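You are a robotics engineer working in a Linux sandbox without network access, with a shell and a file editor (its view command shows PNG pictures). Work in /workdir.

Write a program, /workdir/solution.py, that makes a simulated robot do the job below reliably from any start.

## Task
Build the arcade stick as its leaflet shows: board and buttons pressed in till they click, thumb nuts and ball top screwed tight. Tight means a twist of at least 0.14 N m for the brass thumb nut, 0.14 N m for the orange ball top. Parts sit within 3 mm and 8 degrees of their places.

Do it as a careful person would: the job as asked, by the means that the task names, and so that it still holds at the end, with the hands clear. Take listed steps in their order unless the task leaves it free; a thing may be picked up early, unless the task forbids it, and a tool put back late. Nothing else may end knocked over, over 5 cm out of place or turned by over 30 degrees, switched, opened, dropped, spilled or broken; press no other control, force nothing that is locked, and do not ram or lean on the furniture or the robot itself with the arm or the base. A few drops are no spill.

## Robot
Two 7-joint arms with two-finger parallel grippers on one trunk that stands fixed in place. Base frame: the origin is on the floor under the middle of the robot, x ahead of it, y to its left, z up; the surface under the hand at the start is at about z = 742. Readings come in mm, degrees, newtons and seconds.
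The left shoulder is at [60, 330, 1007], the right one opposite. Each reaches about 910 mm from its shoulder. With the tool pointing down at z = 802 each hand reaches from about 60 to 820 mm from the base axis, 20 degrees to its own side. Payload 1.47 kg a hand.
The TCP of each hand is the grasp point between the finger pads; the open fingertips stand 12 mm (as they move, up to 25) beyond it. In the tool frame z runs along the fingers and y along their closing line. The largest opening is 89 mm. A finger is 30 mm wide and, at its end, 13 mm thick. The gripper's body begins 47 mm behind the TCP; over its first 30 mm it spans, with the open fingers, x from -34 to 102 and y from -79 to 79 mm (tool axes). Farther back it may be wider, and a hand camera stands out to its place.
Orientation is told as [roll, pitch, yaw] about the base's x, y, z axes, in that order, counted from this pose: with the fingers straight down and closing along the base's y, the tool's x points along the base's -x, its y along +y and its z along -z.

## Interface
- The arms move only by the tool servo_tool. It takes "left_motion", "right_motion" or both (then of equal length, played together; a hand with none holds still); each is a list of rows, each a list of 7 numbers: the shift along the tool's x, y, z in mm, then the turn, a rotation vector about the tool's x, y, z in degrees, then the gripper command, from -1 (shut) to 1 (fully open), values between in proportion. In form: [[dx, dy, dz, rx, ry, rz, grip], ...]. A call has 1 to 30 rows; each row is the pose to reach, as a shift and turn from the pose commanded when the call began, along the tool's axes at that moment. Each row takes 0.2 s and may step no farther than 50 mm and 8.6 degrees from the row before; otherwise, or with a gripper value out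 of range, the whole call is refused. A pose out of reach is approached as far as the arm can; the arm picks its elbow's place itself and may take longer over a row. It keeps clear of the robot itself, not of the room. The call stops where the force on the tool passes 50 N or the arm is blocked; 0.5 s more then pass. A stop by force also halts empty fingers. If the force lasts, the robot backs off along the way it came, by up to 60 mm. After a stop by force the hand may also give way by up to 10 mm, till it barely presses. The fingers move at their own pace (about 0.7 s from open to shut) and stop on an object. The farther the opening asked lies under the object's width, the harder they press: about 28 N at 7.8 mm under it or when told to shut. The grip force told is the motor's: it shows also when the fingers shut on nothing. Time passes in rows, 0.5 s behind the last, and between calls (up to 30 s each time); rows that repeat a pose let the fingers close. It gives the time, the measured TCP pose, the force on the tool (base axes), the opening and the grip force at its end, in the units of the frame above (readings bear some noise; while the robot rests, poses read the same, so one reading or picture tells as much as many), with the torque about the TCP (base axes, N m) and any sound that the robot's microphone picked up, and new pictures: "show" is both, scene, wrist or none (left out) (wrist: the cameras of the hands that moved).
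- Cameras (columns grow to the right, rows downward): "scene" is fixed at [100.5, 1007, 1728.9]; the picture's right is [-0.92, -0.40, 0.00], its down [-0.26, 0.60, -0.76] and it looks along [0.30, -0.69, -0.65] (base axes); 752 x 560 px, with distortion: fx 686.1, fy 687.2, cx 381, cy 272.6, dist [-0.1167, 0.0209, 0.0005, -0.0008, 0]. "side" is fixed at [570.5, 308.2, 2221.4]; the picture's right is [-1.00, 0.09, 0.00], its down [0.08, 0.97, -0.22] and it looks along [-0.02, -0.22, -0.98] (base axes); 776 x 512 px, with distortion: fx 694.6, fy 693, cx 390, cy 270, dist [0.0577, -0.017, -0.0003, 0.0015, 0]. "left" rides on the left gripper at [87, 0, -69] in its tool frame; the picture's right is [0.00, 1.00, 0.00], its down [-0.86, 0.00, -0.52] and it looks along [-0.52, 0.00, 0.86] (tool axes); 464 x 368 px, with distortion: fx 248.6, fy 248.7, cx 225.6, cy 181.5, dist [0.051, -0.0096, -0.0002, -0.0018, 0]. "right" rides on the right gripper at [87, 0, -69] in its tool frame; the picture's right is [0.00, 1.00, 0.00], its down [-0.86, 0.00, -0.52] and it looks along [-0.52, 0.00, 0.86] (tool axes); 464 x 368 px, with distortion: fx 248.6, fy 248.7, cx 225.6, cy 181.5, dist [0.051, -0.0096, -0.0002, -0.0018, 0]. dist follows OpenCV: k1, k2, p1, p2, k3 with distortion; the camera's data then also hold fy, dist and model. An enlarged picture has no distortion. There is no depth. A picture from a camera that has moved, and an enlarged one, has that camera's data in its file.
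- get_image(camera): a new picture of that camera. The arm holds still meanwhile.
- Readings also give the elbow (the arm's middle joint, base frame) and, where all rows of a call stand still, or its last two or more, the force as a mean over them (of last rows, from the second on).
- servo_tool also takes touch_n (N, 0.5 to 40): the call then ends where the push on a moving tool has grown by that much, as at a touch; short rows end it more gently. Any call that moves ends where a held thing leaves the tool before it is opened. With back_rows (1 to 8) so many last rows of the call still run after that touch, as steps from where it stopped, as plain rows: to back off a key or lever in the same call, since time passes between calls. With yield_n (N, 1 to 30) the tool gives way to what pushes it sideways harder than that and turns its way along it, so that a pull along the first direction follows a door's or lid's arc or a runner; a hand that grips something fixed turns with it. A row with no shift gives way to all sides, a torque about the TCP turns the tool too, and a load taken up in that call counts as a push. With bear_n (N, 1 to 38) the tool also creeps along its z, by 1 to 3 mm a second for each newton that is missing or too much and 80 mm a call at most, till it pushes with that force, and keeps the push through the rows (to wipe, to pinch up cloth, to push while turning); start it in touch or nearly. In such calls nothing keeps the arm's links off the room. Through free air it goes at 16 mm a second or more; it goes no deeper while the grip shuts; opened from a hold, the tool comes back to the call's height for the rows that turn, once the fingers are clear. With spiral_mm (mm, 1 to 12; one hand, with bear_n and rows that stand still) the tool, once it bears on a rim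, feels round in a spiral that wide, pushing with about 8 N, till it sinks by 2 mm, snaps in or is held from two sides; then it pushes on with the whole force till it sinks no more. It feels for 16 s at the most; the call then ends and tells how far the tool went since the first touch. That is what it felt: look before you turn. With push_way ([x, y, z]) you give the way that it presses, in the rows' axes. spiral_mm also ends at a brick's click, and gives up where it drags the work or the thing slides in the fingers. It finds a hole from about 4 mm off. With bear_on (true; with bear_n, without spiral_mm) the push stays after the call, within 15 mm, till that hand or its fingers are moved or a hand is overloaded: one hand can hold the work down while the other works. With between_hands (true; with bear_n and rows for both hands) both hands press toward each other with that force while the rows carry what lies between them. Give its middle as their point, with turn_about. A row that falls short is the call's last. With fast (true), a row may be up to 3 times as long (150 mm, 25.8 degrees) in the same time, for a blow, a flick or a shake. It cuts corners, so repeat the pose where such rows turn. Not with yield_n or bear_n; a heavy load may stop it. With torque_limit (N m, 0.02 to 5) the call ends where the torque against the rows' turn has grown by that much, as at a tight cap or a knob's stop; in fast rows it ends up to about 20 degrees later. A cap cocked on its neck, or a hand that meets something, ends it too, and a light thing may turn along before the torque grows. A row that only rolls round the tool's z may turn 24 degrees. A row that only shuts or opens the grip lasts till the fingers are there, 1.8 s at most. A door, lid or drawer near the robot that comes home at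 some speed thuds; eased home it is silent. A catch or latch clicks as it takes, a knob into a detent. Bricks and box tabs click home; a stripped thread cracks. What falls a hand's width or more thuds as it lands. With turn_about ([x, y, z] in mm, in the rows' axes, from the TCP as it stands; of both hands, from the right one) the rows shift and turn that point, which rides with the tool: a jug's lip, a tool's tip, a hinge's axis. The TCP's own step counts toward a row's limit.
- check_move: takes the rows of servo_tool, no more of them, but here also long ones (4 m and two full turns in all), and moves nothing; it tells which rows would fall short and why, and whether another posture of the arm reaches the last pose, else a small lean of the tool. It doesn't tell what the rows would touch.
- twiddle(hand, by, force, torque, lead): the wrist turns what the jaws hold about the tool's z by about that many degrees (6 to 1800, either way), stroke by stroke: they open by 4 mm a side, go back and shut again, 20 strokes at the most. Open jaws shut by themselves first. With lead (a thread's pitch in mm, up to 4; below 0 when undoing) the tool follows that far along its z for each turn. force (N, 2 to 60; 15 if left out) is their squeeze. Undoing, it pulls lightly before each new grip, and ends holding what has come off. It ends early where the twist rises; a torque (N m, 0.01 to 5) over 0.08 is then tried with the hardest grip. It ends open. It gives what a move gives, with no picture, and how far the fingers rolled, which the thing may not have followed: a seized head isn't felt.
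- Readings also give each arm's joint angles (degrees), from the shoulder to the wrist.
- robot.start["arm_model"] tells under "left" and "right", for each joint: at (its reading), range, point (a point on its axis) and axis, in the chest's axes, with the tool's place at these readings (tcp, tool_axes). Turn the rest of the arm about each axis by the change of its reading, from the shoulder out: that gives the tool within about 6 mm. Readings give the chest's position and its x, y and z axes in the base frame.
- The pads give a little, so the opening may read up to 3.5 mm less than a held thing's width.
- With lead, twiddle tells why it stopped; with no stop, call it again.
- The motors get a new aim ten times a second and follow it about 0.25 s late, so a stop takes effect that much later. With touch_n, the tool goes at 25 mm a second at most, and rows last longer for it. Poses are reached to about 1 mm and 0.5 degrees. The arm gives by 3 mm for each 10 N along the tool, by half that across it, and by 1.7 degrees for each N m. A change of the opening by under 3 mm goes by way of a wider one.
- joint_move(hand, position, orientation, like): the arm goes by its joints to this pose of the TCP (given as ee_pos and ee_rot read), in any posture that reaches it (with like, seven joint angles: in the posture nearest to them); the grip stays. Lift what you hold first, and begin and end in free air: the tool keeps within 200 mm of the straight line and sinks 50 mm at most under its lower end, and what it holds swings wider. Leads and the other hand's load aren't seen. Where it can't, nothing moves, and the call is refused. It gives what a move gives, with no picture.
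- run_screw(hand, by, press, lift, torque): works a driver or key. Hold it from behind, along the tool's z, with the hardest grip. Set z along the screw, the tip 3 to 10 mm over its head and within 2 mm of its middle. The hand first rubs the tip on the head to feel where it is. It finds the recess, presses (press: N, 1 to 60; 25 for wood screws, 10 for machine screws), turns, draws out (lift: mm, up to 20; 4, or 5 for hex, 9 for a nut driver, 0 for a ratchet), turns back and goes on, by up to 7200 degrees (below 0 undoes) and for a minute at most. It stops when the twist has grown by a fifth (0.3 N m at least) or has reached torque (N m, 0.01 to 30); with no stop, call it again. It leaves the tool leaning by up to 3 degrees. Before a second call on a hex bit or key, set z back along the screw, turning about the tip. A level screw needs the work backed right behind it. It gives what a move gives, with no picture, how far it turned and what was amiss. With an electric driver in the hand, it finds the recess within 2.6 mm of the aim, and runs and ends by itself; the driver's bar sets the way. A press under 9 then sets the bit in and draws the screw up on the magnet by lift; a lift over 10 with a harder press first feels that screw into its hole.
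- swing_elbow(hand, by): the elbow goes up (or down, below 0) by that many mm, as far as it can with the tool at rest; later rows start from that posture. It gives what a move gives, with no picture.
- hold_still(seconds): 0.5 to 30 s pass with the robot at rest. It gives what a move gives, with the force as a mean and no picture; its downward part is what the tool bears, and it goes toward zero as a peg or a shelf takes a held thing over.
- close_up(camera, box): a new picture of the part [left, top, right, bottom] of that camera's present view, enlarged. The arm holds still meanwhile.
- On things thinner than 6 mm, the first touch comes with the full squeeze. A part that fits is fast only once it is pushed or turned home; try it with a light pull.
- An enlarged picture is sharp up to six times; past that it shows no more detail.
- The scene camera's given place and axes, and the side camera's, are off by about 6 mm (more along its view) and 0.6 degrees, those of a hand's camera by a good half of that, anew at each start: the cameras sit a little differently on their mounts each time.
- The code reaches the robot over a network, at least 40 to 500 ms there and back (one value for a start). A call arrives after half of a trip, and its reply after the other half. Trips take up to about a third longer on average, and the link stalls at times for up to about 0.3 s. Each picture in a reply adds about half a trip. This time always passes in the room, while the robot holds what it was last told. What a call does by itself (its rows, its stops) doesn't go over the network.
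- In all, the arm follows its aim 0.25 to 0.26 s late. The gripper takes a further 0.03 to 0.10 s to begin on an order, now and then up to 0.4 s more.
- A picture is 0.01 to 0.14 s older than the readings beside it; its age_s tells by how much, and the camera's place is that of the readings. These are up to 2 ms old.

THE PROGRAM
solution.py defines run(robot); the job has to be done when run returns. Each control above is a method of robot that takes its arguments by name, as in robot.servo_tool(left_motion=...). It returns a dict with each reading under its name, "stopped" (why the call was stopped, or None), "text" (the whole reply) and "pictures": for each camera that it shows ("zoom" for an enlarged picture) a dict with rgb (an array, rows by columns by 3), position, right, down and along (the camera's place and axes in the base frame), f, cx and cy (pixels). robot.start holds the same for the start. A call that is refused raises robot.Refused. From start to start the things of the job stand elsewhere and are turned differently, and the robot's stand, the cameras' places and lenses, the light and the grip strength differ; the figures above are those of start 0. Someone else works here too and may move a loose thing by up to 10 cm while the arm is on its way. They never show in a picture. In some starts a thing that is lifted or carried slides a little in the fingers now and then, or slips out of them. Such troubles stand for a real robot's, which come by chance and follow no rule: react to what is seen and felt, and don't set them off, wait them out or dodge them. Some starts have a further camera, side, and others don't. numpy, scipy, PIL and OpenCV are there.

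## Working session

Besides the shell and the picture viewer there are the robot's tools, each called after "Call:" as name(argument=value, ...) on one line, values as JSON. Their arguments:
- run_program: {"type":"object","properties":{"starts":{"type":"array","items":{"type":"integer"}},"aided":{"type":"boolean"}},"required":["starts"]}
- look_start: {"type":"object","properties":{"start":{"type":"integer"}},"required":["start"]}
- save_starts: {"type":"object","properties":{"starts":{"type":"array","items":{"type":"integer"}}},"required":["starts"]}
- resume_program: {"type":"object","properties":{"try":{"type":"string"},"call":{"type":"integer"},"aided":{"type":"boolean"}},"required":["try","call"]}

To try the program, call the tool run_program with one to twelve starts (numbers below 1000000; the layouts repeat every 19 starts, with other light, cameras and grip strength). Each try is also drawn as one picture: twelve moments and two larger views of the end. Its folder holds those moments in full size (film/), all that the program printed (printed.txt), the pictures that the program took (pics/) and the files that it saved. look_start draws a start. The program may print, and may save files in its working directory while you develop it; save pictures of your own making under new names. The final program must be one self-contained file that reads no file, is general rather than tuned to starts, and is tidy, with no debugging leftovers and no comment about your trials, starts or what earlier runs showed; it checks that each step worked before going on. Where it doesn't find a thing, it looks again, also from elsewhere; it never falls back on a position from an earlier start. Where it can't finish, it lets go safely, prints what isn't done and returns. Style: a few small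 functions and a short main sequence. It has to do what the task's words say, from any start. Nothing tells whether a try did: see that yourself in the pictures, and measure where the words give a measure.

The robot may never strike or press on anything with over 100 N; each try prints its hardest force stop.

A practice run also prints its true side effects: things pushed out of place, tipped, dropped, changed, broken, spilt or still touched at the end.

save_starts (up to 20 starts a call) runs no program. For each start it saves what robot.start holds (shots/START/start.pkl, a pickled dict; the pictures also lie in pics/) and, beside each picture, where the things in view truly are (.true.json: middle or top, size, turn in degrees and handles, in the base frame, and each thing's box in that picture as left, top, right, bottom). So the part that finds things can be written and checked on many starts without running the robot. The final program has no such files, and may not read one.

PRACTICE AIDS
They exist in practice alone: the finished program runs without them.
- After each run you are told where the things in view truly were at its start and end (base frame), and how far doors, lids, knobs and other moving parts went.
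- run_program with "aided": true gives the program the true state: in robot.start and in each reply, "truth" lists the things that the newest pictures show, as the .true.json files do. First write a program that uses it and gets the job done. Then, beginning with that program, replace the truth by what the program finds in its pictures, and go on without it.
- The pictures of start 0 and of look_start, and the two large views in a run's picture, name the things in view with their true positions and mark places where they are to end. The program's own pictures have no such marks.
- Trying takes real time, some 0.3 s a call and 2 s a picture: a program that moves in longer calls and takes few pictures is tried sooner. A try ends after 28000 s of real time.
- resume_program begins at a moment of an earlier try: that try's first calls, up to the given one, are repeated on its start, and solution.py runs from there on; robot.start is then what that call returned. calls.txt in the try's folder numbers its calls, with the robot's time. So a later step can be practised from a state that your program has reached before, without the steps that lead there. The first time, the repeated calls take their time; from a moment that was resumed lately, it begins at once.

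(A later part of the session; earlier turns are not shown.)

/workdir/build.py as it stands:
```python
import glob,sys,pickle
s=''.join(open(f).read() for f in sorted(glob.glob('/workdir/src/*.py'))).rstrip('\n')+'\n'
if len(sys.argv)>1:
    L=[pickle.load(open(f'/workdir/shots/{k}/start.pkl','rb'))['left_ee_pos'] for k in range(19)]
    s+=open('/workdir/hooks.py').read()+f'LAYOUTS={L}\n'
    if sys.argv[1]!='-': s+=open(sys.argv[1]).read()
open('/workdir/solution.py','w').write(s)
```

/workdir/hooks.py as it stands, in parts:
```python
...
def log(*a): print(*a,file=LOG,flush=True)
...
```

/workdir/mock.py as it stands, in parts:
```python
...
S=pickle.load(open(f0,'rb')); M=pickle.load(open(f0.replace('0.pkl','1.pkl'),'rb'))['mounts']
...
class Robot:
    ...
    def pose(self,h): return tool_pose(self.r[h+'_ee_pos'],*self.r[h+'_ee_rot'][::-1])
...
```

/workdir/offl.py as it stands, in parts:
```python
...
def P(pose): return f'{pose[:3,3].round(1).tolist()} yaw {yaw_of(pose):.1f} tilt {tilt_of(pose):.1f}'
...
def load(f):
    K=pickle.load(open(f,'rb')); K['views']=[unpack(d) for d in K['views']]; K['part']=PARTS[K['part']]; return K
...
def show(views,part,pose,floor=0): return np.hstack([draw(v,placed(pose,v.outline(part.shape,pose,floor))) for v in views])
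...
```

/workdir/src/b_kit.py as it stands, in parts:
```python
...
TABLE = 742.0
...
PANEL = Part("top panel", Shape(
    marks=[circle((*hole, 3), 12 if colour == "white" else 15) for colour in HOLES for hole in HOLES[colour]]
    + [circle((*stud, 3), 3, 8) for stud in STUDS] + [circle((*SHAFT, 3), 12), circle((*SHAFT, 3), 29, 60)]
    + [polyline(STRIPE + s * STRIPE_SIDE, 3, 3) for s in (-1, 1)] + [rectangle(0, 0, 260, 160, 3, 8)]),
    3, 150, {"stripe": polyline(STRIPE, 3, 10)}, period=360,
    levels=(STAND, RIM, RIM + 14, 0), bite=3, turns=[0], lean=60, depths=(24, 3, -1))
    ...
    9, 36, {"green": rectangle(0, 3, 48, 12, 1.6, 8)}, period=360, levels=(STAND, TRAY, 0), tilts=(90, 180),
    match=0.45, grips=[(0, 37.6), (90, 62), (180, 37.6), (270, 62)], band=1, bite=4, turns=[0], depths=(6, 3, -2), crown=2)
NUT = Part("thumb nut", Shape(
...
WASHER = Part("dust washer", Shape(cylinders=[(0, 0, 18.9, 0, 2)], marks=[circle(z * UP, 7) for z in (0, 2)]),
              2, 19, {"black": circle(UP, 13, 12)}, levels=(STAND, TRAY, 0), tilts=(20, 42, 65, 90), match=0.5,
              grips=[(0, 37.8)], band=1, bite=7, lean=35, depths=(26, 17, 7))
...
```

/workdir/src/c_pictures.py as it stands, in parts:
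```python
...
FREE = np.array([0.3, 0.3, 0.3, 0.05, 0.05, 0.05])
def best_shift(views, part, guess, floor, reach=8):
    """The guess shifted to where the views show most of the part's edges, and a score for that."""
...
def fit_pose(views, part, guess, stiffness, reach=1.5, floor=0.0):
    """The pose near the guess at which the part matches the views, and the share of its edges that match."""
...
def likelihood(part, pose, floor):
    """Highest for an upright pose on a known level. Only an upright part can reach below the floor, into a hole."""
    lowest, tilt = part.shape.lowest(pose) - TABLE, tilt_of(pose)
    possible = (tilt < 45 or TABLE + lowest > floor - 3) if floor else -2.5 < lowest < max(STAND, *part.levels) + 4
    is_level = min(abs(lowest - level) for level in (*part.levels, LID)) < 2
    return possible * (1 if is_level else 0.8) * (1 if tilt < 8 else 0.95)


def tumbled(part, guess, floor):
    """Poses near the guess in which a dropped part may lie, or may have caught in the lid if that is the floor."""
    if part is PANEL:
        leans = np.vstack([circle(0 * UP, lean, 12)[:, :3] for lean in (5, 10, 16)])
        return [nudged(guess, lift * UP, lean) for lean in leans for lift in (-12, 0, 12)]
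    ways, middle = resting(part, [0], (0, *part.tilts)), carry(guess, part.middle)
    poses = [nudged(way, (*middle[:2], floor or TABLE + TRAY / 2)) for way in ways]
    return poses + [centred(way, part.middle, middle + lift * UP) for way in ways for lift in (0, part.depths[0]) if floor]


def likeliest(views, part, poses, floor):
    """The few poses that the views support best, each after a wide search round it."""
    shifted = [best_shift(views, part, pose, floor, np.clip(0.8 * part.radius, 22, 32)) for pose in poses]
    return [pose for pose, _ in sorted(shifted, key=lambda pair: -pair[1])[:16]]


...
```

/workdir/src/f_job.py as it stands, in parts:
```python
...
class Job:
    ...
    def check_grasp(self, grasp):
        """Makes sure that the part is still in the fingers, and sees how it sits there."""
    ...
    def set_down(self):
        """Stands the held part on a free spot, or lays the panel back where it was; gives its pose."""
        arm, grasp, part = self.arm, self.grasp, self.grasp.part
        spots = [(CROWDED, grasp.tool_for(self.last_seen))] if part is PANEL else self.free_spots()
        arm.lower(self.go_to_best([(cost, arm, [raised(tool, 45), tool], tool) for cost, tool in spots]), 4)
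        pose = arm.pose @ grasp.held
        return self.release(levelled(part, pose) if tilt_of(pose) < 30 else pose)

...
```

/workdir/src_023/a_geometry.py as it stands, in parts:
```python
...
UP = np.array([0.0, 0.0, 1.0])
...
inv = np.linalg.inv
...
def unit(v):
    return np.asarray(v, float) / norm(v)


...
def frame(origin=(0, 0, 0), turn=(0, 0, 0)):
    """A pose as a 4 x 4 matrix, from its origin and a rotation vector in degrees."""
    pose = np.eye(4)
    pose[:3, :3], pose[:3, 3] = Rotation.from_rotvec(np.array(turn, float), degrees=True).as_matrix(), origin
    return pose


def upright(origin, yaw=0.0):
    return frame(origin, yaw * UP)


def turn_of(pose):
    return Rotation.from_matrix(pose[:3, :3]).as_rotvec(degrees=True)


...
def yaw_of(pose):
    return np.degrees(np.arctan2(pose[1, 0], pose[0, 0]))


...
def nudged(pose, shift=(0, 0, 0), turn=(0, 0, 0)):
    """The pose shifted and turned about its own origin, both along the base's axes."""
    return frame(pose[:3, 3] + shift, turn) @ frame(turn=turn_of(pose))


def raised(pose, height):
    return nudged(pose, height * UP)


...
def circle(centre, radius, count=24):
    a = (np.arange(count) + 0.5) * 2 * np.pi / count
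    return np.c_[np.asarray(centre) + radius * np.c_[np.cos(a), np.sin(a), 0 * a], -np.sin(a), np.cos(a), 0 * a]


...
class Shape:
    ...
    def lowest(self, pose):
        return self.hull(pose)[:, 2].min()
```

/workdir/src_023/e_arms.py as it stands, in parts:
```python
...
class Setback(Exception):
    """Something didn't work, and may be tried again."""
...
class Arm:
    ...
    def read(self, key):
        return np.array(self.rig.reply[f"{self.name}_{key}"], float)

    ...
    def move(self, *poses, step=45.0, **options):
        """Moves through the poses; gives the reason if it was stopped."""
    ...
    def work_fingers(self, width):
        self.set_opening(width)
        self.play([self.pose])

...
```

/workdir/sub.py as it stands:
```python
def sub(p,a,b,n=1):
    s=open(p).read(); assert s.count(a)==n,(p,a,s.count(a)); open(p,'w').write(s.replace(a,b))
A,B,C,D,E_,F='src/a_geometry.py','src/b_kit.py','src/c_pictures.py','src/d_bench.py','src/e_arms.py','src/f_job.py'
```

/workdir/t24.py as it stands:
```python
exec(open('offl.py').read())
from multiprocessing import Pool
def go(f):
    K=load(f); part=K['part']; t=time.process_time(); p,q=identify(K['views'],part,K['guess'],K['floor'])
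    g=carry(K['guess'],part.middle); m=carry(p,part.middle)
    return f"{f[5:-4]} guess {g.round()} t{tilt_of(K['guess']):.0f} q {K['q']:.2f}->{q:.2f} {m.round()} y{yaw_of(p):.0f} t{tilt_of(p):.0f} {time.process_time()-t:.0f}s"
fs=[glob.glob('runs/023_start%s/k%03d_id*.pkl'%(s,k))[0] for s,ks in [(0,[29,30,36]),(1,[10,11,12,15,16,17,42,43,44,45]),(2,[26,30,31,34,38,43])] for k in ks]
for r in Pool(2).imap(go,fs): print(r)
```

```bash
cd /workdir && cat > t25.py <<'E'
exec(open('offl.py').read())
K=load(glob.glob('runs/023_start1/k043_id*.pkl')[0]); V=K['views']; R=[]
for yaw in (-88,-84,-80):
  for ax in (-16,-12,-8,0,8,12,16):
    for ay in (-6,0,6):
        g=upright((304,56,787),yaw)@frame(turn=(ay,ax,0)); p,s=best_shift(V,PANEL,g,0,12); R.append((s,yaw,ax,ay,p))
R.sort(key=lambda r:-r[0])
for r in R[:6]:
    p,q=fit_pose(V,PANEL,r[4],FREE,4); print(r[:4],P(r[4]),'->',P(p),q,turn_of(inv(upright(0*UP,yaw_of(p)))@p))
best=max((fit_pose(V,PANEL,r[4],FREE,4) for r in R[:6]),key=lambda f:f[1])[0]
print(likelihood(PANEL,best,0),PANEL.shape.lowest(best)-TABLE)
cv2.imwrite('v/a.png',show(V,PANEL,best))
L=likeliest(V,PANEL,tumbled(PANEL,K['guess'],0),0)
for p in L[:8]: print(P(p),turn_of(inv(upright(0*UP,yaw_of(p)))@p),fit_pose(V,PANEL,p,FREE,4)[1])
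E
python3 t25.py; grep -h "id_board" runs/02[01]_start*/log.txt runs/019*/log.txt | awk '{print $3}' | sort -n | head -12 | tr '\n' ' '
```

```text
(np.float64(430.10462951660156), -80, -12, 0) [304.0, 54.7, 787.0] yaw -80.0 tilt 12.0 -> [303.9, 55.5, 786.9] yaw -79.7 tilt 10.9 0.7906793048973144 [ -1.41 -10.84  -0.13]
(np.float64(371.01788330078125), -80, -12, -6) [304.0, 56.0, 784.3] yaw -79.4 tilt 13.4 -> [303.9, 55.5, 786.8] yaw -79.7 tilt 10.9 0.7906793048973144 [ -1.44 -10.84  -0.14]
(np.float64(369.18275451660156), -80, -8, 0) [304.0, 54.7, 787.0] yaw -80.0 tilt 8.0 -> [304.0, 55.5, 786.9] yaw -79.7 tilt 10.9 0.792259083728278 [ -1.43 -10.83  -0.14]
(np.float64(334.2824249267578), -80, -8, -6) [304.0, 56.0, 788.3] yaw -79.6 tilt 10.0 -> [303.9, 55.5, 786.9] yaw -79.7 tilt 10.9 0.7796208530805687 [ -1.43 -10.85  -0.14]
(np.float64(312.4784698486328), -80, -12, 6) [304.0, 54.7, 793.7] yaw -80.6 tilt 13.4 -> [304.0, 55.5, 787.0] yaw -79.7 tilt 10.9 0.7969984202211691 [ -1.39 -10.85  -0.13]
(np.float64(301.73094177246094), -80, -8, 6) [301.3, 56.0, 784.3] yaw -80.4 tilt 10.0 -> [303.9, 55.5, 786.9] yaw -79.7 tilt 10.9 0.7914691943127962 [ -1.41 -10.84  -0.13]
0.95 21.600673913266746
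[298.9, 50.4, 787.1] yaw -89.6 tilt 10.0 [ 9.63 -2.68  0.23] 0.2132701421800948
[302.4, 46.9, 796.9] yaw -89.8 tilt 10.0 [ 7.02 -7.13  0.44] 0.19130434782608696
[302.4, 46.9, 796.9] yaw -89.5 tilt 10.0 [ 2.49 -9.68  0.21] 0.16442687747035573
[302.4, 46.9, 795.6] yaw -89.4 tilt 5.0 [ 1.24 -4.84  0.05] 0.1683794466403162
[302.4, 50.4, 792.0] yaw -89.8 tilt 10.0 [ 7.02 -7.13  0.44] 0.18009478672985782
[302.4, 61.1, 780.0] yaw -89.8 tilt 10.0 [ 7.02 -7.13  0.44] 0.2156398104265403
[302.4, 57.6, 784.9] yaw -90.5 tilt 16.0 [ 11.29 -11.33   1.12] 0.1943127962085308
[302.4, 46.9, 795.6] yaw -89.4 tilt 5.0 [ 3.5  -3.57  0.11] 0.14861660079051384
0.57 0.58 0.59 0.60 0.61 0.61 0.63 0.63 0.63 0.64 0.64 0.64 
```

View /workdir/v/a.png

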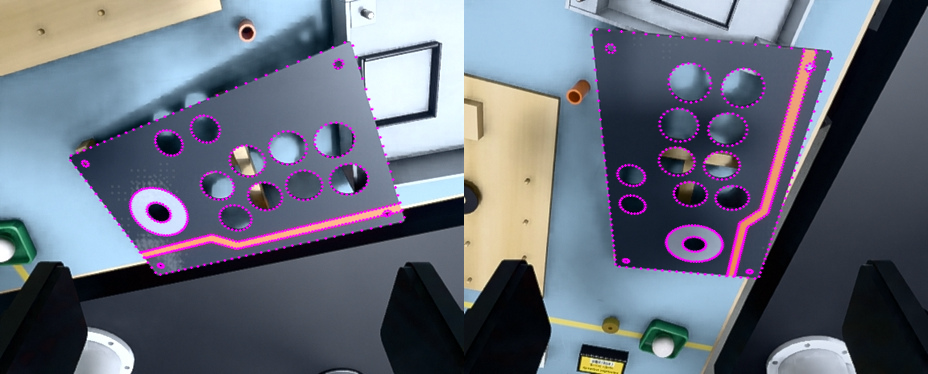

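```bash
cd /workdir && cat > ed10.py <<'E'
exec(open('sub.py').read())
sub(C,"""        leans = np.vstack([circle(0 * UP, lean, 12)[:, :3] for lean in (5, 10, 16)])
        return [nudged(guess, lift * UP, lean) for lean in leans for lift in (-12, 0, 12)]""","""        turns = product((-20, -10, 0, 10, 20), range(-18, 19, 6), range(-10, 11, 5))
        return [raised(guess @ frame(turn=turn), lift) for turn, lift in product(turns, (-12, 0, 12))]""")
sub(B,"    match=0.45, grips=[(0, 37.6)","    match=0.5, grips=[(0, 37.6)")
E
python3 ed10.py; sed -i 's/for s,ks in .*\] for k in ks/for s,ks in [(1,[42,43,44,45])] for k in ks/' t24.py; export OMP_NUM_THREADS=1 OPENBLAS_NUM_THREADS=1; time python3 t24.py; grep -h "check_grasp_board\|take_board\|close_on_board" runs/02[013]_start*/log.txt | awk '{print $3}' | sort -n | head -12 | tr '\n' ' '
```

```text
023_start1/k042_id_top guess [305. 108. 764.] t0 q 0.05->0.36 [298.  85. 782.] y-80 t11 16s
023_start1/k043_id_top guess [306.  54. 794.] t0 q 0.26->0.80 [304.  56. 788.] y-80 t11 16s
023_start1/k044_id_top guess [282.  38. 764.] t0 q 0.25->0.84 [304.  56. 788.] y-80 t11 16s
023_start1/k045_id_top guess [282.  74. 764.] t0 q 0.23->0.87 [304.  56. 788.] y-80 t11 16s
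0.29 0.32 0.33 0.36 0.37 0.39 0.51 0.52 0.53 0.57 0.58 0.58 real	0m33.242s
user	1m3.789s
sys	0m1.152s
```

```bash
cd /workdir && grep "check_grasp_board\|take_board\|close_on_board" runs/02[013]_start*/log.txt runs/019*/log.txt| awk '$4<0.53{print $1,$2,$4}'; cat > var7.py <<'E'
def variant(s,robot):
    global STEPS
    LIMIT[0]=2500
    rng=np.random.default_rng(s+300); S=STEPS
    if s in (0,2,6): order,drops=[0,2],{0:2,1:1}
    elif s in (1,3,5): order,drops=[2],{0:3}
    elif s in (7,9): order,drops=[0,2,17,18],{}
    else: order,drops=[2,3,4,5,6],{}
    STEPS=[S[k] for k in order]+[x for k,x in enumerate(S) if k not in order]
    ins0,build0,survey0,screw0=Job.insert,Job.build_in,Job.survey,Job.screw
    Job.screw=lambda self,part,pose,place: None
    flat=[4]
    def insert(self,goals):
        key,arm=len(self.done),self.arm
        if self.grasp.part is WASHER and flat[0]:
            flat[0]-=1; arm.move(raised(arm.pose,100),nudged(raised(arm.pose,100),(-60,30,0),30*UP)); self.check_grasp(self.grasp); log('CARRIED'); return self.set_down()
        if drops.get(key,0)>0:
            drops[key]-=1; target=(self.case@goals[0])[:3,3]; h=rng.uniform(50,100)
            way=unit((target-arm.pose[:3,3])*(1,1,0))*rng.uniform(0,70); a=rng.uniform(0,6.28)
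            tilt=rng.uniform(0,20)*(0.3 if self.grasp.part is PANEL else 1)
            arm.move(raised(arm.pose,h),nudged(raised(arm.pose,h),way,tilt*np.array([np.cos(a),np.sin(a),0])+rng.uniform(-15,15)*UP))
            log('DROP',self.grasp.part.name,P(arm.pose@self.grasp.held))
            arm.work_fingers(arm.opening+10); arm.work_fingers(0)
        return ins0(self,goals)
    Job.insert=insert
    def build_in(self,part,place):
        if len(self.done)>=len(order): raise Setback('the test is over')
        build0(self,part,place)
    Job.build_in=build_in
E
python3 build.py - && python3 mock.py 0 | tail -3; grep -c Traceback /tmp/m/log.txt;  python3 build.py var7.py && python3 mock.py 7 | tail -3; grep -A12 Traceback /tmp/m/log.txt | head -30
```

```text
runs/021_start30/log.txt: k014_check_grasp_board 0.52
runs/021_start46/log.txt: k014_check_grasp_board 0.51
runs/023_start2/log.txt: k039_take_board 0.36
runs/023_start2/log.txt: k040_check_grasp_board 0.33
runs/023_start2/log.txt: k041_check_grasp_board 0.29
runs/023_start2/log.txt: k045_check_grasp_board 0.32
runs/023_start2/log.txt: k046_check_grasp_board 0.37
runs/023_start2/log.txt: k047_check_grasp_board 0.39
runs/019_start28/log.txt: k013_take_board 0.51
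runs/019_start28/log.txt: k014_check_grasp_board 0.49
runs/019_start28/log.txt: k016_check_grasp_board 0.49
runs/019_start30/log.txt: k016_check_grasp_board 0.48
runs/019_start34/log.txt: k016_check_grasp_board 0.51
runs/019_start36/log.txt: k019_check_grasp_board 0.52
runs/019_start36/log.txt: k021_check_grasp_board 0.51
The arcade stick is built.
0
Stopped, since the test is over. Not done: board, thumb nut, thumb nut, thumb nut, thumb nut, red button, red button, yellow button, yellow button, green button, green button, blue button, blue button, white button, white button, ball top.
```

```bash
cd /workdir && ls && cat var7.py && cat build.py && wc -l src/*.py solution.py
```

```text
M007.pkl
ax.py
build.py
core.py
ctx.sh
dev.py
ed1.py
ed10.py
ed2.py
ed3.py
ed4.py
ed5.py
ed6.py
ed7.py
ed8.py
ed9.py
exp.py
exp014.py
exp016.py
geo.py
hooks.py
layouts.py
lg.sh
lib0.py
mock.py
mont.py
off.py
offl.py
pg.py
pics
runs
shapes.py
sheet.py
shots
slid.py
slips.py
sm.py
solution.py
src
src_017
src_018
src_019
src_020
src_022
src_023
st.py
start0
sub.py
t1.py
t10.py
t11.py
t12.py
t13.py
t14.py
t15.py
t16.py
t17.py
t18.py
t19.py
t2.py
t20.py
t21.py
t22.py
t23.py
t24.py
t25.py
t3.py
t4.py
t5.py
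t6.py
t7.py
t8.py
t9.py
ti.py
tl.py
tw.py
v
var1.py
var2.py
var3.py
var4.py
var5.py
var6.py
var7.py
def variant(s,robot):
    global STEPS
    LIMIT[0]=2500
    rng=np.random.default_rng(s+300); S=STEPS
    if s in (0,2,6): order,drops=[0,2],{0:2,1:1}
    elif s in (1,3,5): order,drops=[2],{0:3}
    elif s in (7,9): order,drops=[0,2,17,18],{}
    else: order,drops=[2,3,4,5,6],{}
    STEPS=[S[k] for k in order]+[x for k,x in enumerate(S) if k not in order]
    ins0,build0,survey0,screw0=Job.insert,Job.build_in,Job.survey,Job.screw
    Job.screw=lambda self,part,pose,place: None
    flat=[4]
    def insert(self,goals):
        key,arm=len(self.done),self.arm
        if self.grasp.part is WASHER and flat[0]:
            flat[0]-=1; arm.move(raised(arm.pose,100),nudged(raised(arm.pose,100),(-60,30,0),30*UP)); self.check_grasp(self.grasp); log('CARRIED'); return self.set_down()
        if drops.get(key,0)>0:
            drops[key]-=1; target=(self.case@goals[0])[:3,3]; h=rng.uniform(50,100)
            way=unit((target-arm.pose[:3,3])*(1,1,0))*rng.uniform(0,70); a=rng.uniform(0,6.28)
            tilt=rng.uniform(0,20)*(0.3 if self.grasp.part is PANEL else 1)
            arm.move(raised(arm.pose,h),nudged(raised(arm.pose,h),way,tilt*np.array([np.cos(a),np.sin(a),0])+rng.uniform(-15,15)*UP))
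            log('DROP',self.grasp.part.name,P(arm.pose@self.grasp.held))
            arm.work_fingers(arm.opening+10); arm.work_fingers(0)
        return ins0(self,goals)
    Job.insert=insert
    def build_in(self,part,place):
        if len(self.done)>=len(order): raise Setback('the test is over')
        build0(self,part,place)
    Job.build_in=build_in
import glob,sys,pickle
s=''.join(open(f).read() for f in sorted(glob.glob('/workdir/src/*.py'))).rstrip('\n')+'\n'
if len(sys.argv)>1:
    L=[pickle.load(open(f'/workdir/shots/{k}/start.pkl','rb'))['left_ee_pos'] for k in range(19)]
    s+=open('/workdir/hooks.py').read()+f'LAYOUTS={L}\n'
    if sys.argv[1]!='-': s+=open(sys.argv[1]).read()
open('/workdir/solution.py','w').write(s)
   178 src/a_geometry.py
   134 src/b_kit.py
   240 src/c_pictures.py
   165 src/d_bench.py
   235 src/e_arms.py
   504 src/f_job.py
  1568 solution.py
  3024 total
```

```bash
cd /workdir && cat src/a_geometry.py src/b_kit.py
```

```text
import re
from collections import Counter
from contextlib import suppress
from dataclasses import dataclass, replace
from functools import cached_property
from itertools import combinations, product

import cv2
import numpy as np
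from scipy.optimize import least_squares
from scipy.spatial.transform import Rotation

UP = np.array([0.0, 0.0, 1.0])
CAMERA, WRIST = (87, 0, -69), (0, 0, -247)      # in the tool's frame
inv = np.linalg.inv
norm = np.linalg.norm


# ---------------------------------------------------------------- geometry

def unit(v):
    return np.asarray(v, float) / norm(v)


def wrap(angle, period=360.0):
    return (angle + period / 2) % period - period / 2


def frame(origin=(0, 0, 0), turn=(0, 0, 0)):
    """A pose as a 4 x 4 matrix, from its origin and a rotation vector in degrees."""
    pose = np.eye(4)
    pose[:3, :3], pose[:3, 3] = Rotation.from_rotvec(np.array(turn, float), degrees=True).as_matrix(), origin
    return pose


def upright(origin, yaw=0.0):
    return frame(origin, yaw * UP)


def turn_of(pose):
    return Rotation.from_matrix(pose[:3, :3]).as_rotvec(degrees=True)


def turn_between(start, end):
    return Rotation.align_vectors([end], [start])[0].as_rotvec(degrees=True)


def yaw_of(pose):
    return np.degrees(np.arctan2(pose[1, 0], pose[0, 0]))


def heading_of(tool):
    return np.degrees(np.arctan2(-tool[0, 1], tool[1, 1]))


def tilt_of(pose):
    return np.degrees(np.arccos(np.clip(pose[2, 2], -1, 1)))


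def carry(pose, points):
    return np.asarray(points, float) @ pose[:3, :3].T + pose[:3, 3]


def nudged(pose, shift=(0, 0, 0), turn=(0, 0, 0)):
    """The pose shifted and turned about its own origin, both along the base's axes."""
    return frame(pose[:3, 3] + shift, turn) @ frame(turn=turn_of(pose))


def raised(pose, height):
    return nudged(pose, height * UP)


def centred(pose, point, place):
    """The pose shifted so that its own point comes to the place."""
    return nudged(pose, place - carry(pose, point))


def glide(start, poses, step):
    """Poses in small steps that lead through the given ones."""
    path = []
    for last, pose in zip([start, *poses], poses):
        shift, turn = (pose - last)[:3, 3], turn_of(pose @ inv(last))
        count = int(max(norm(shift) / step, norm(turn) / 8.2)) + 1
        path += [nudged(last, share * shift, share * turn) for share in np.arange(1, count + 1) / count]
    return path


def tool_pose(tcp, yaw=0.0, pitch=0.0, roll=0.0):
    turn = Rotation.from_euler("xyz", [roll, pitch, yaw], degrees=True).as_rotvec(degrees=True)
    return frame(tcp, turn) @ frame(turn=(0, 180, 0))


def fingertip(opening):
    """How far the fingertips stand beyond the TCP."""
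    return np.sqrt(55 ** 2 - (opening / 2 - 8.9) ** 2) - 30.0


# Edges are rows of a point and the edge's direction there.

def circle(centre, radius, count=24):
    a = (np.arange(count) + 0.5) * 2 * np.pi / count
    return np.c_[np.asarray(centre) + radius * np.c_[np.cos(a), np.sin(a), 0 * a], -np.sin(a), np.cos(a), 0 * a]


def line(start, end, step):
    way = np.subtract(end, start)
    count = max(1, int(norm(way) / step))
    return np.c_[start + np.outer((np.arange(count) + 0.5) / count, way), np.tile(unit(way), (count, 1))]


def polyline(corners, z, step):
    return np.vstack([line((*a, z), (*b, z), step) for a, b in zip(corners, corners[1:])])


def rectangle(x, y, width, depth, z, step):
    signs = [(-1, -1), (1, -1), (1, 1), (-1, 1), (-1, -1)]
    return polyline([(x + a * width / 2, y + b * depth / 2) for a, b in signs], z, step)


def placed(pose, edges):
    return np.c_[carry(pose, edges[:, :3]), edges[:, 3:] @ pose[:3, :3].T]


class Shape:
    """Cylinders (x, y, radius, bottom, top), boxes (x, y, width, depth, bottom, top), spheres and drawn edges.

    Cores are boxes that show no edges."""

    def __init__(self, cylinders=(), boxes=(), spheres=(), marks=(), cores=(), step=2.0):
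        self.cylinders, self.boxes, self.spheres, self.step = cylinders, [*boxes, *cores], spheres, step
        self.fixed = list(marks)
        for x, y, radius, *levels in cylinders:
            self.fixed += [circle((x, y, z), radius, max(10, int(6.3 * radius / step))) for z in levels]
        for *plan, bottom, top in boxes:
            self.fixed += [rectangle(*plan, z, step) for z in (bottom, top)]

    def contains(self, points, margin=0.0):
        x, y, z = np.moveaxis(points, -1, 0)
        inside = np.zeros(x.shape, bool)
        for cx, cy, radius, bottom, top in self.cylinders:
            inside |= (np.hypot(x - cx, y - cy) < radius + margin) & (z > bottom - margin) & (z < top + margin)
        for cx, cy, width, depth, bottom, top in self.boxes:
            inside |= ((abs(x - cx) < width / 2 + margin) & (abs(y - cy) < depth / 2 + margin)
                       & (z > bottom - margin) & (z < top + margin))
        for height, radius in self.spheres:
            inside |= np.hypot(np.hypot(x, y), z - height) < radius + margin
        return inside

    def hides(self, points, eye, depths=np.geomspace(0.4, 90, 36)):
        way = (eye - points) / norm(eye - points, axis=1, keepdims=True)
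        return self.contains(points[:, None] + way[:, None] * depths[:, None], -0.1).any(1)

    def outline(self, eye):
        """The edges that are seen from the eye."""
        edges = list(self.fixed)
        for x, y, radius, bottom, top in self.cylinders:
            bearing = np.arctan2(eye[1] - y, eye[0] - x)
            spread = np.arccos(radius / max(radius, np.hypot(eye[0] - x, eye[1] - y)))
            for a in (bearing - spread, bearing + spread):
                at = (x + radius * np.cos(a), y + radius * np.sin(a))
                edges.append(line((*at, bottom), (*at, top), self.step))
        for height, radius in self.spheres:
            way = eye - height * UP
            share = radius / norm(way)
            facing = frame(height * UP, turn_between(UP, way))
            edges.append(placed(facing, circle((0, 0, radius * share), radius * np.sqrt(1 - share ** 2), 60)))
        edges = np.vstack(edges)
        return edges[~self.hides(edges[:, :3], eye)]

    def hull(self, pose):
        """Points that span the shape."""
        outlines = [self.outline(carry(inv(pose), pose[:3, 3] + 9000 * way)) for way in np.eye(3) if self.spheres]
        return carry(pose, np.vstack(self.fixed + outlines)[:, :3])

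    def lowest(self, pose):
        return self.hull(pose)[:, 2].min()


# ---------------------------------------------------------------- the kit, in mm above each part's underside

TABLE = 742.0
TRAY, STAND, RIM, LID = 8.0, 20.0, 50.0, 53.0
HOLES = {"red": [(-10, 5), (-10, -33)], "yellow": [(26, 19), (26, -19)], "green": [(62, 19), (62, -19)],
         "blue": [(98, 13), (98, -25)], "white": [(-30, 58), (6, 58)]}
STUDS = [(-118, 68), (-118, -68), (118, 68), (118, -68)]
SHAFT, POSTS = (-80, -4), (40, 8)
STRIPE = np.array([(-130, -48.8), (-44.1, -48.8), (-23.3, -64.8), (130, -64.8)])
STRIPE_SIDE = np.array([(0, 4.2), (2.6, 4.2), (2.6, 4.2), (0, 4.2)])
SIGNS = [(a, b) for a in (-1, 1) for b in (-1, 1)]
ANY_TURN = range(0, 360, 15)

# Hue in degrees, saturation and brightness, each from and to.
COLOURS = {"red": [-15, 10, 0.45, 1, 30, 999], "orange": [10, 35, 0.55, 1, 30, 999],
           "yellow": [36, 66, 0.25, 1, 30, 999], "green": [110, 170, 0.35, 1, 30, 999],
           "blue": [205, 240, 0.45, 1, 30, 999], "white": [-99, 360, 0, 0.14, 90, 999],
           "black": [-99, 360, 0, 1, 0, 105], "mat": [170, 206, 0.12, 0.45, 100, 999],
           "wood": [25, 62, 0.22, 0.62, 70, 999], "stripe": [8, 30, 0.22, 1, 130, 999],
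           "brass": [34, 70, 0.1, 0.9, 40, 999], "bush": [38, 70, 0.4, 1, 30, 999]}


@dataclass(eq=False)
class Part:
    name: str
    shape: Shape
    height: float
    radius: float
    spots: dict = None             # for each of its colours, points that show it
    period: float = 0.0            # the turn after which it looks the same; 0 for round parts
    levels: tuple = (0.0, TRAY)    # heights above the bench at which it may stand
    tilts: tuple = ()              # at which it may lie, besides upright
    match: float = 0.4             # the least share of its edges that a close picture must show
    grips: tuple = ()              # the closing line's turn, and the part's width along it
    band: float = 0.0              # the height at which the pads take it
    bite: float = 0.0              # how far the fingertips reach past that
    turns: tuple = ANY_TURN        # in which it fits its place
    lean: float = 5.0              # how far the hand may lean there
    depths: tuple = ()             # heights above its place at which it meets it, is caught, and is let go
    crown: float = 0.0             # the height at which it is pressed till it clicks
    lead: float = 0.0              # of its thread

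    @property
    def middle(self):
        return self.height / 2 * UP

    @property
    def sure(self):
        """The share of its edges that leaves no doubt about how it lies."""
        return self.match + 0.15


def button(colour, bore):
    shape = Shape(cylinders=[(0, 0, bore - 0.45, 1, 25), (0, 0, bore + 1.6, 25, 27.5), (0, 0, bore - 2.6, 27.5, 31.7)])
    return Part(colour + " button", shape, 32, bore + 1.6, {colour: circle(24 * UP, bore - 7, 8)},
                tilts=(40, 90, 140, 180), match=0.5, grips=[(0, 2 * bore + 3.2)], band=26, bite=6,
                depths=(24.5, 22.5, 14.5), crown=32.8)


CASE = Part("case", Shape(
    cylinders=[(POSTS[0] + 26 * a, POSTS[1] + 14 * b, 3.9, 8, 14) for a, b in SIGNS],
    boxes=[(128.5 * s, 0, 3, 160, 0, RIM) for s in (-1, 1)] + [(0, 78.5 * s, 260, 3, 0, RIM) for s in (-1, 1)]
    + [(*stud, 18, 18, 8, RIM) for stud in STUDS] + [(SHAFT[0] + 30 * s, SHAFT[1], 3.2, 63, 8, 18) for s in (-1, 1)]
    + [(SHAFT[0], SHAFT[1] + 30 * s, 63, 3.2, 8, 18) for s in (-1, 1)], step=4),
    66, 150, {"black": rectangle(*SHAFT, 60, 60, 13, 15)}, period=360, levels=(0,), match=0.35)
CASE_ROOM = Shape(boxes=[(0, 0, 260, 160, 0, 120)])
PANEL = Part("top panel", Shape(
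    marks=[circle((*hole, 3), 12 if colour == "white" else 15) for colour in HOLES for hole in HOLES[colour]]
    + [circle((*stud, 3), 3, 8) for stud in STUDS] + [circle((*SHAFT, 3), 12), circle((*SHAFT, 3), 29, 60)]
    + [polyline(STRIPE + s * STRIPE_SIDE, 3, 3) for s in (-1, 1)] + [rectangle(0, 0, 260, 160, 3, 8)]),
    3, 150, {"stripe": polyline(STRIPE, 3, 10)}, period=360,
    levels=(STAND, RIM, RIM + 14, 0), bite=3, turns=[0], lean=60, depths=(24, 3, -1))
LEVER = Part("lever unit", Shape(
    cylinders=[(0, 0, 4.4, 42, 72), (0, 0, 3, 72, 81)], boxes=[(0, 0, 55.2, 55.2, 0, 21), (0, 0, 55.8, 55.8, 41, 42)],
    marks=[circle((21 * a, 21 * b, 42), 2.5, 12) for a, b in SIGNS]
    + [line((27.6 * a, 27.6 * b, 0), (27.6 * a, 27.6 * b, 21), 3) for a, b in SIGNS], cores=[(0, 0, 52, 52, 21, 41)], step=3),
    82, 40, {}, period=90, tilts=(20, 45, 90, 123), match=0.46, grips=[(0, 56)], band=41, bite=16, turns=[0, 180],
    depths=(11, 3, -2))
FALLEN_LEVER = replace(LEVER, spots={"black": rectangle(0, 0, 48, 48, 10, 12)})
BOARD = Part("board", Shape(
    boxes=[(0, 0, 62, 37.6, 0, 1.6), (0, -15.2, 52, 6, 1.6, 8.6), (0, 14, 12.5, 9.4, 1.6, 9.1)],
    marks=[circle((26 * s, 14, 1.6), 2, 12) for s in (-1, 1)]),
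    9, 36, {"green": rectangle(0, 3, 48, 12, 1.6, 8)}, period=360, levels=(STAND, TRAY, 0), tilts=(90, 180),
    match=0.5, grips=[(0, 37.6), (90, 62), (180, 37.6), (270, 62)], band=1, bite=4, turns=[0], depths=(6, 3, -2), crown=2)
NUT = Part("thumb nut", Shape(
    cylinders=[(0, 0, 6.5, 0, 3), (0, 0, 10.75, 3, 12)], marks=[circle(12 * UP, 2.8, 16), circle(0 * UP, 3.6, 16)],
    step=1.2), 12, 11, {"brass": circle(9 * UP, 6, 8)}, tilts=(40, 90, 180), match=0.6, grips=[(0, 21.5)],
    band=8.5, bite=5, depths=(13, 8, 3), lead=0.8)
BUTTONS = {colour: button(colour, 12 if colour == "white" else 15) for colour in HOLES}
SLEEVE = Part("sleeve", Shape(
    cylinders=[(0, 0, 6.25, 0, 29.4)], marks=[circle(z * UP, 4.75) for z in (0, 29.4)], step=1.5),
    29.4, 6.25, {"orange": line(2 * UP, 22 * UP, 3)}, tilts=(40, 90), match=0.5, grips=[(0, 12.5)], band=20,
    bite=7, depths=(40, 20, 2))
WASHER = Part("dust washer", Shape(cylinders=[(0, 0, 18.9, 0, 2)], marks=[circle(z * UP, 7) for z in (0, 2)]),
              2, 19, {"black": circle(UP, 13, 12)}, levels=(STAND, TRAY, 0), tilts=(20, 42, 65, 90), match=0.5,
              grips=[(0, 37.8)], band=1, bite=7, lean=35, depths=(26, 17, 7))
BALL = Part("ball top", Shape(spheres=[(16.0, 17.4)]), 33.4, 17.4, {"orange": circle(16 * UP, 10, 8)}, match=0.5,
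            grips=[(0, 34.8)], band=16, bite=8, depths=(9, 6, 2), lead=1.0)

# The leaflet's steps: each part and its place in the case's frame.
STEPS = [(LEVER, (*SHAFT, 7)), (BOARD, (*POSTS, 13.5)), (PANEL, (0, 0, RIM)), *[(NUT, (*stud, LID)) for stud in STUDS],
         *[(BUTTONS[colour], (*hole, 28.5)) for colour in HOLES for hole in HOLES[colour]],
         (SLEEVE, (*SHAFT, 49)), (WASHER, (*SHAFT, LID)), (BALL, (*SHAFT, 80.3))]
LOOSE = {part for part, _ in STEPS}
CROSSWISE = [upright((20, 0, RIM), turn) for turn in (-90, 90)]


def is_covered(steps):
    return any(part is PANEL for part, _ in steps)


def lid_with(steps):
    """The panel, with all that stands out of it after these steps."""
    cylinders = [(x + place[0], y + place[1], radius, max(bottom + place[2], LID) - RIM, top + place[2] - RIM)
                 for part, place in steps for x, y, radius, bottom, top in part.shape.cylinders if top + place[2] > LID]
    return replace(PANEL, shape=Shape(cylinders, marks=PANEL.shape.fixed, step=3))


def levelled(part, pose):
    return centred(upright(0 * UP, yaw_of(pose)), part.middle, carry(pose, part.middle))


def resting(part, levels, tilts):
    """Poses over the origin in which the part may rest."""
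    poses = []
    for tilt in tilts:
        period = 360 if tilt % 180 else part.period
        for yaw in np.arange(0, period, min(30, 350 / part.radius)) if period else [0]:
            pose = centred(upright(0 * UP, yaw) @ frame(turn=(tilt, 0, 0)), part.middle, part.middle)
            lowest = part.shape.lowest(pose) if tilt else 0
            poses += [raised(pose, level - lowest) for level in levels]
    return poses
```

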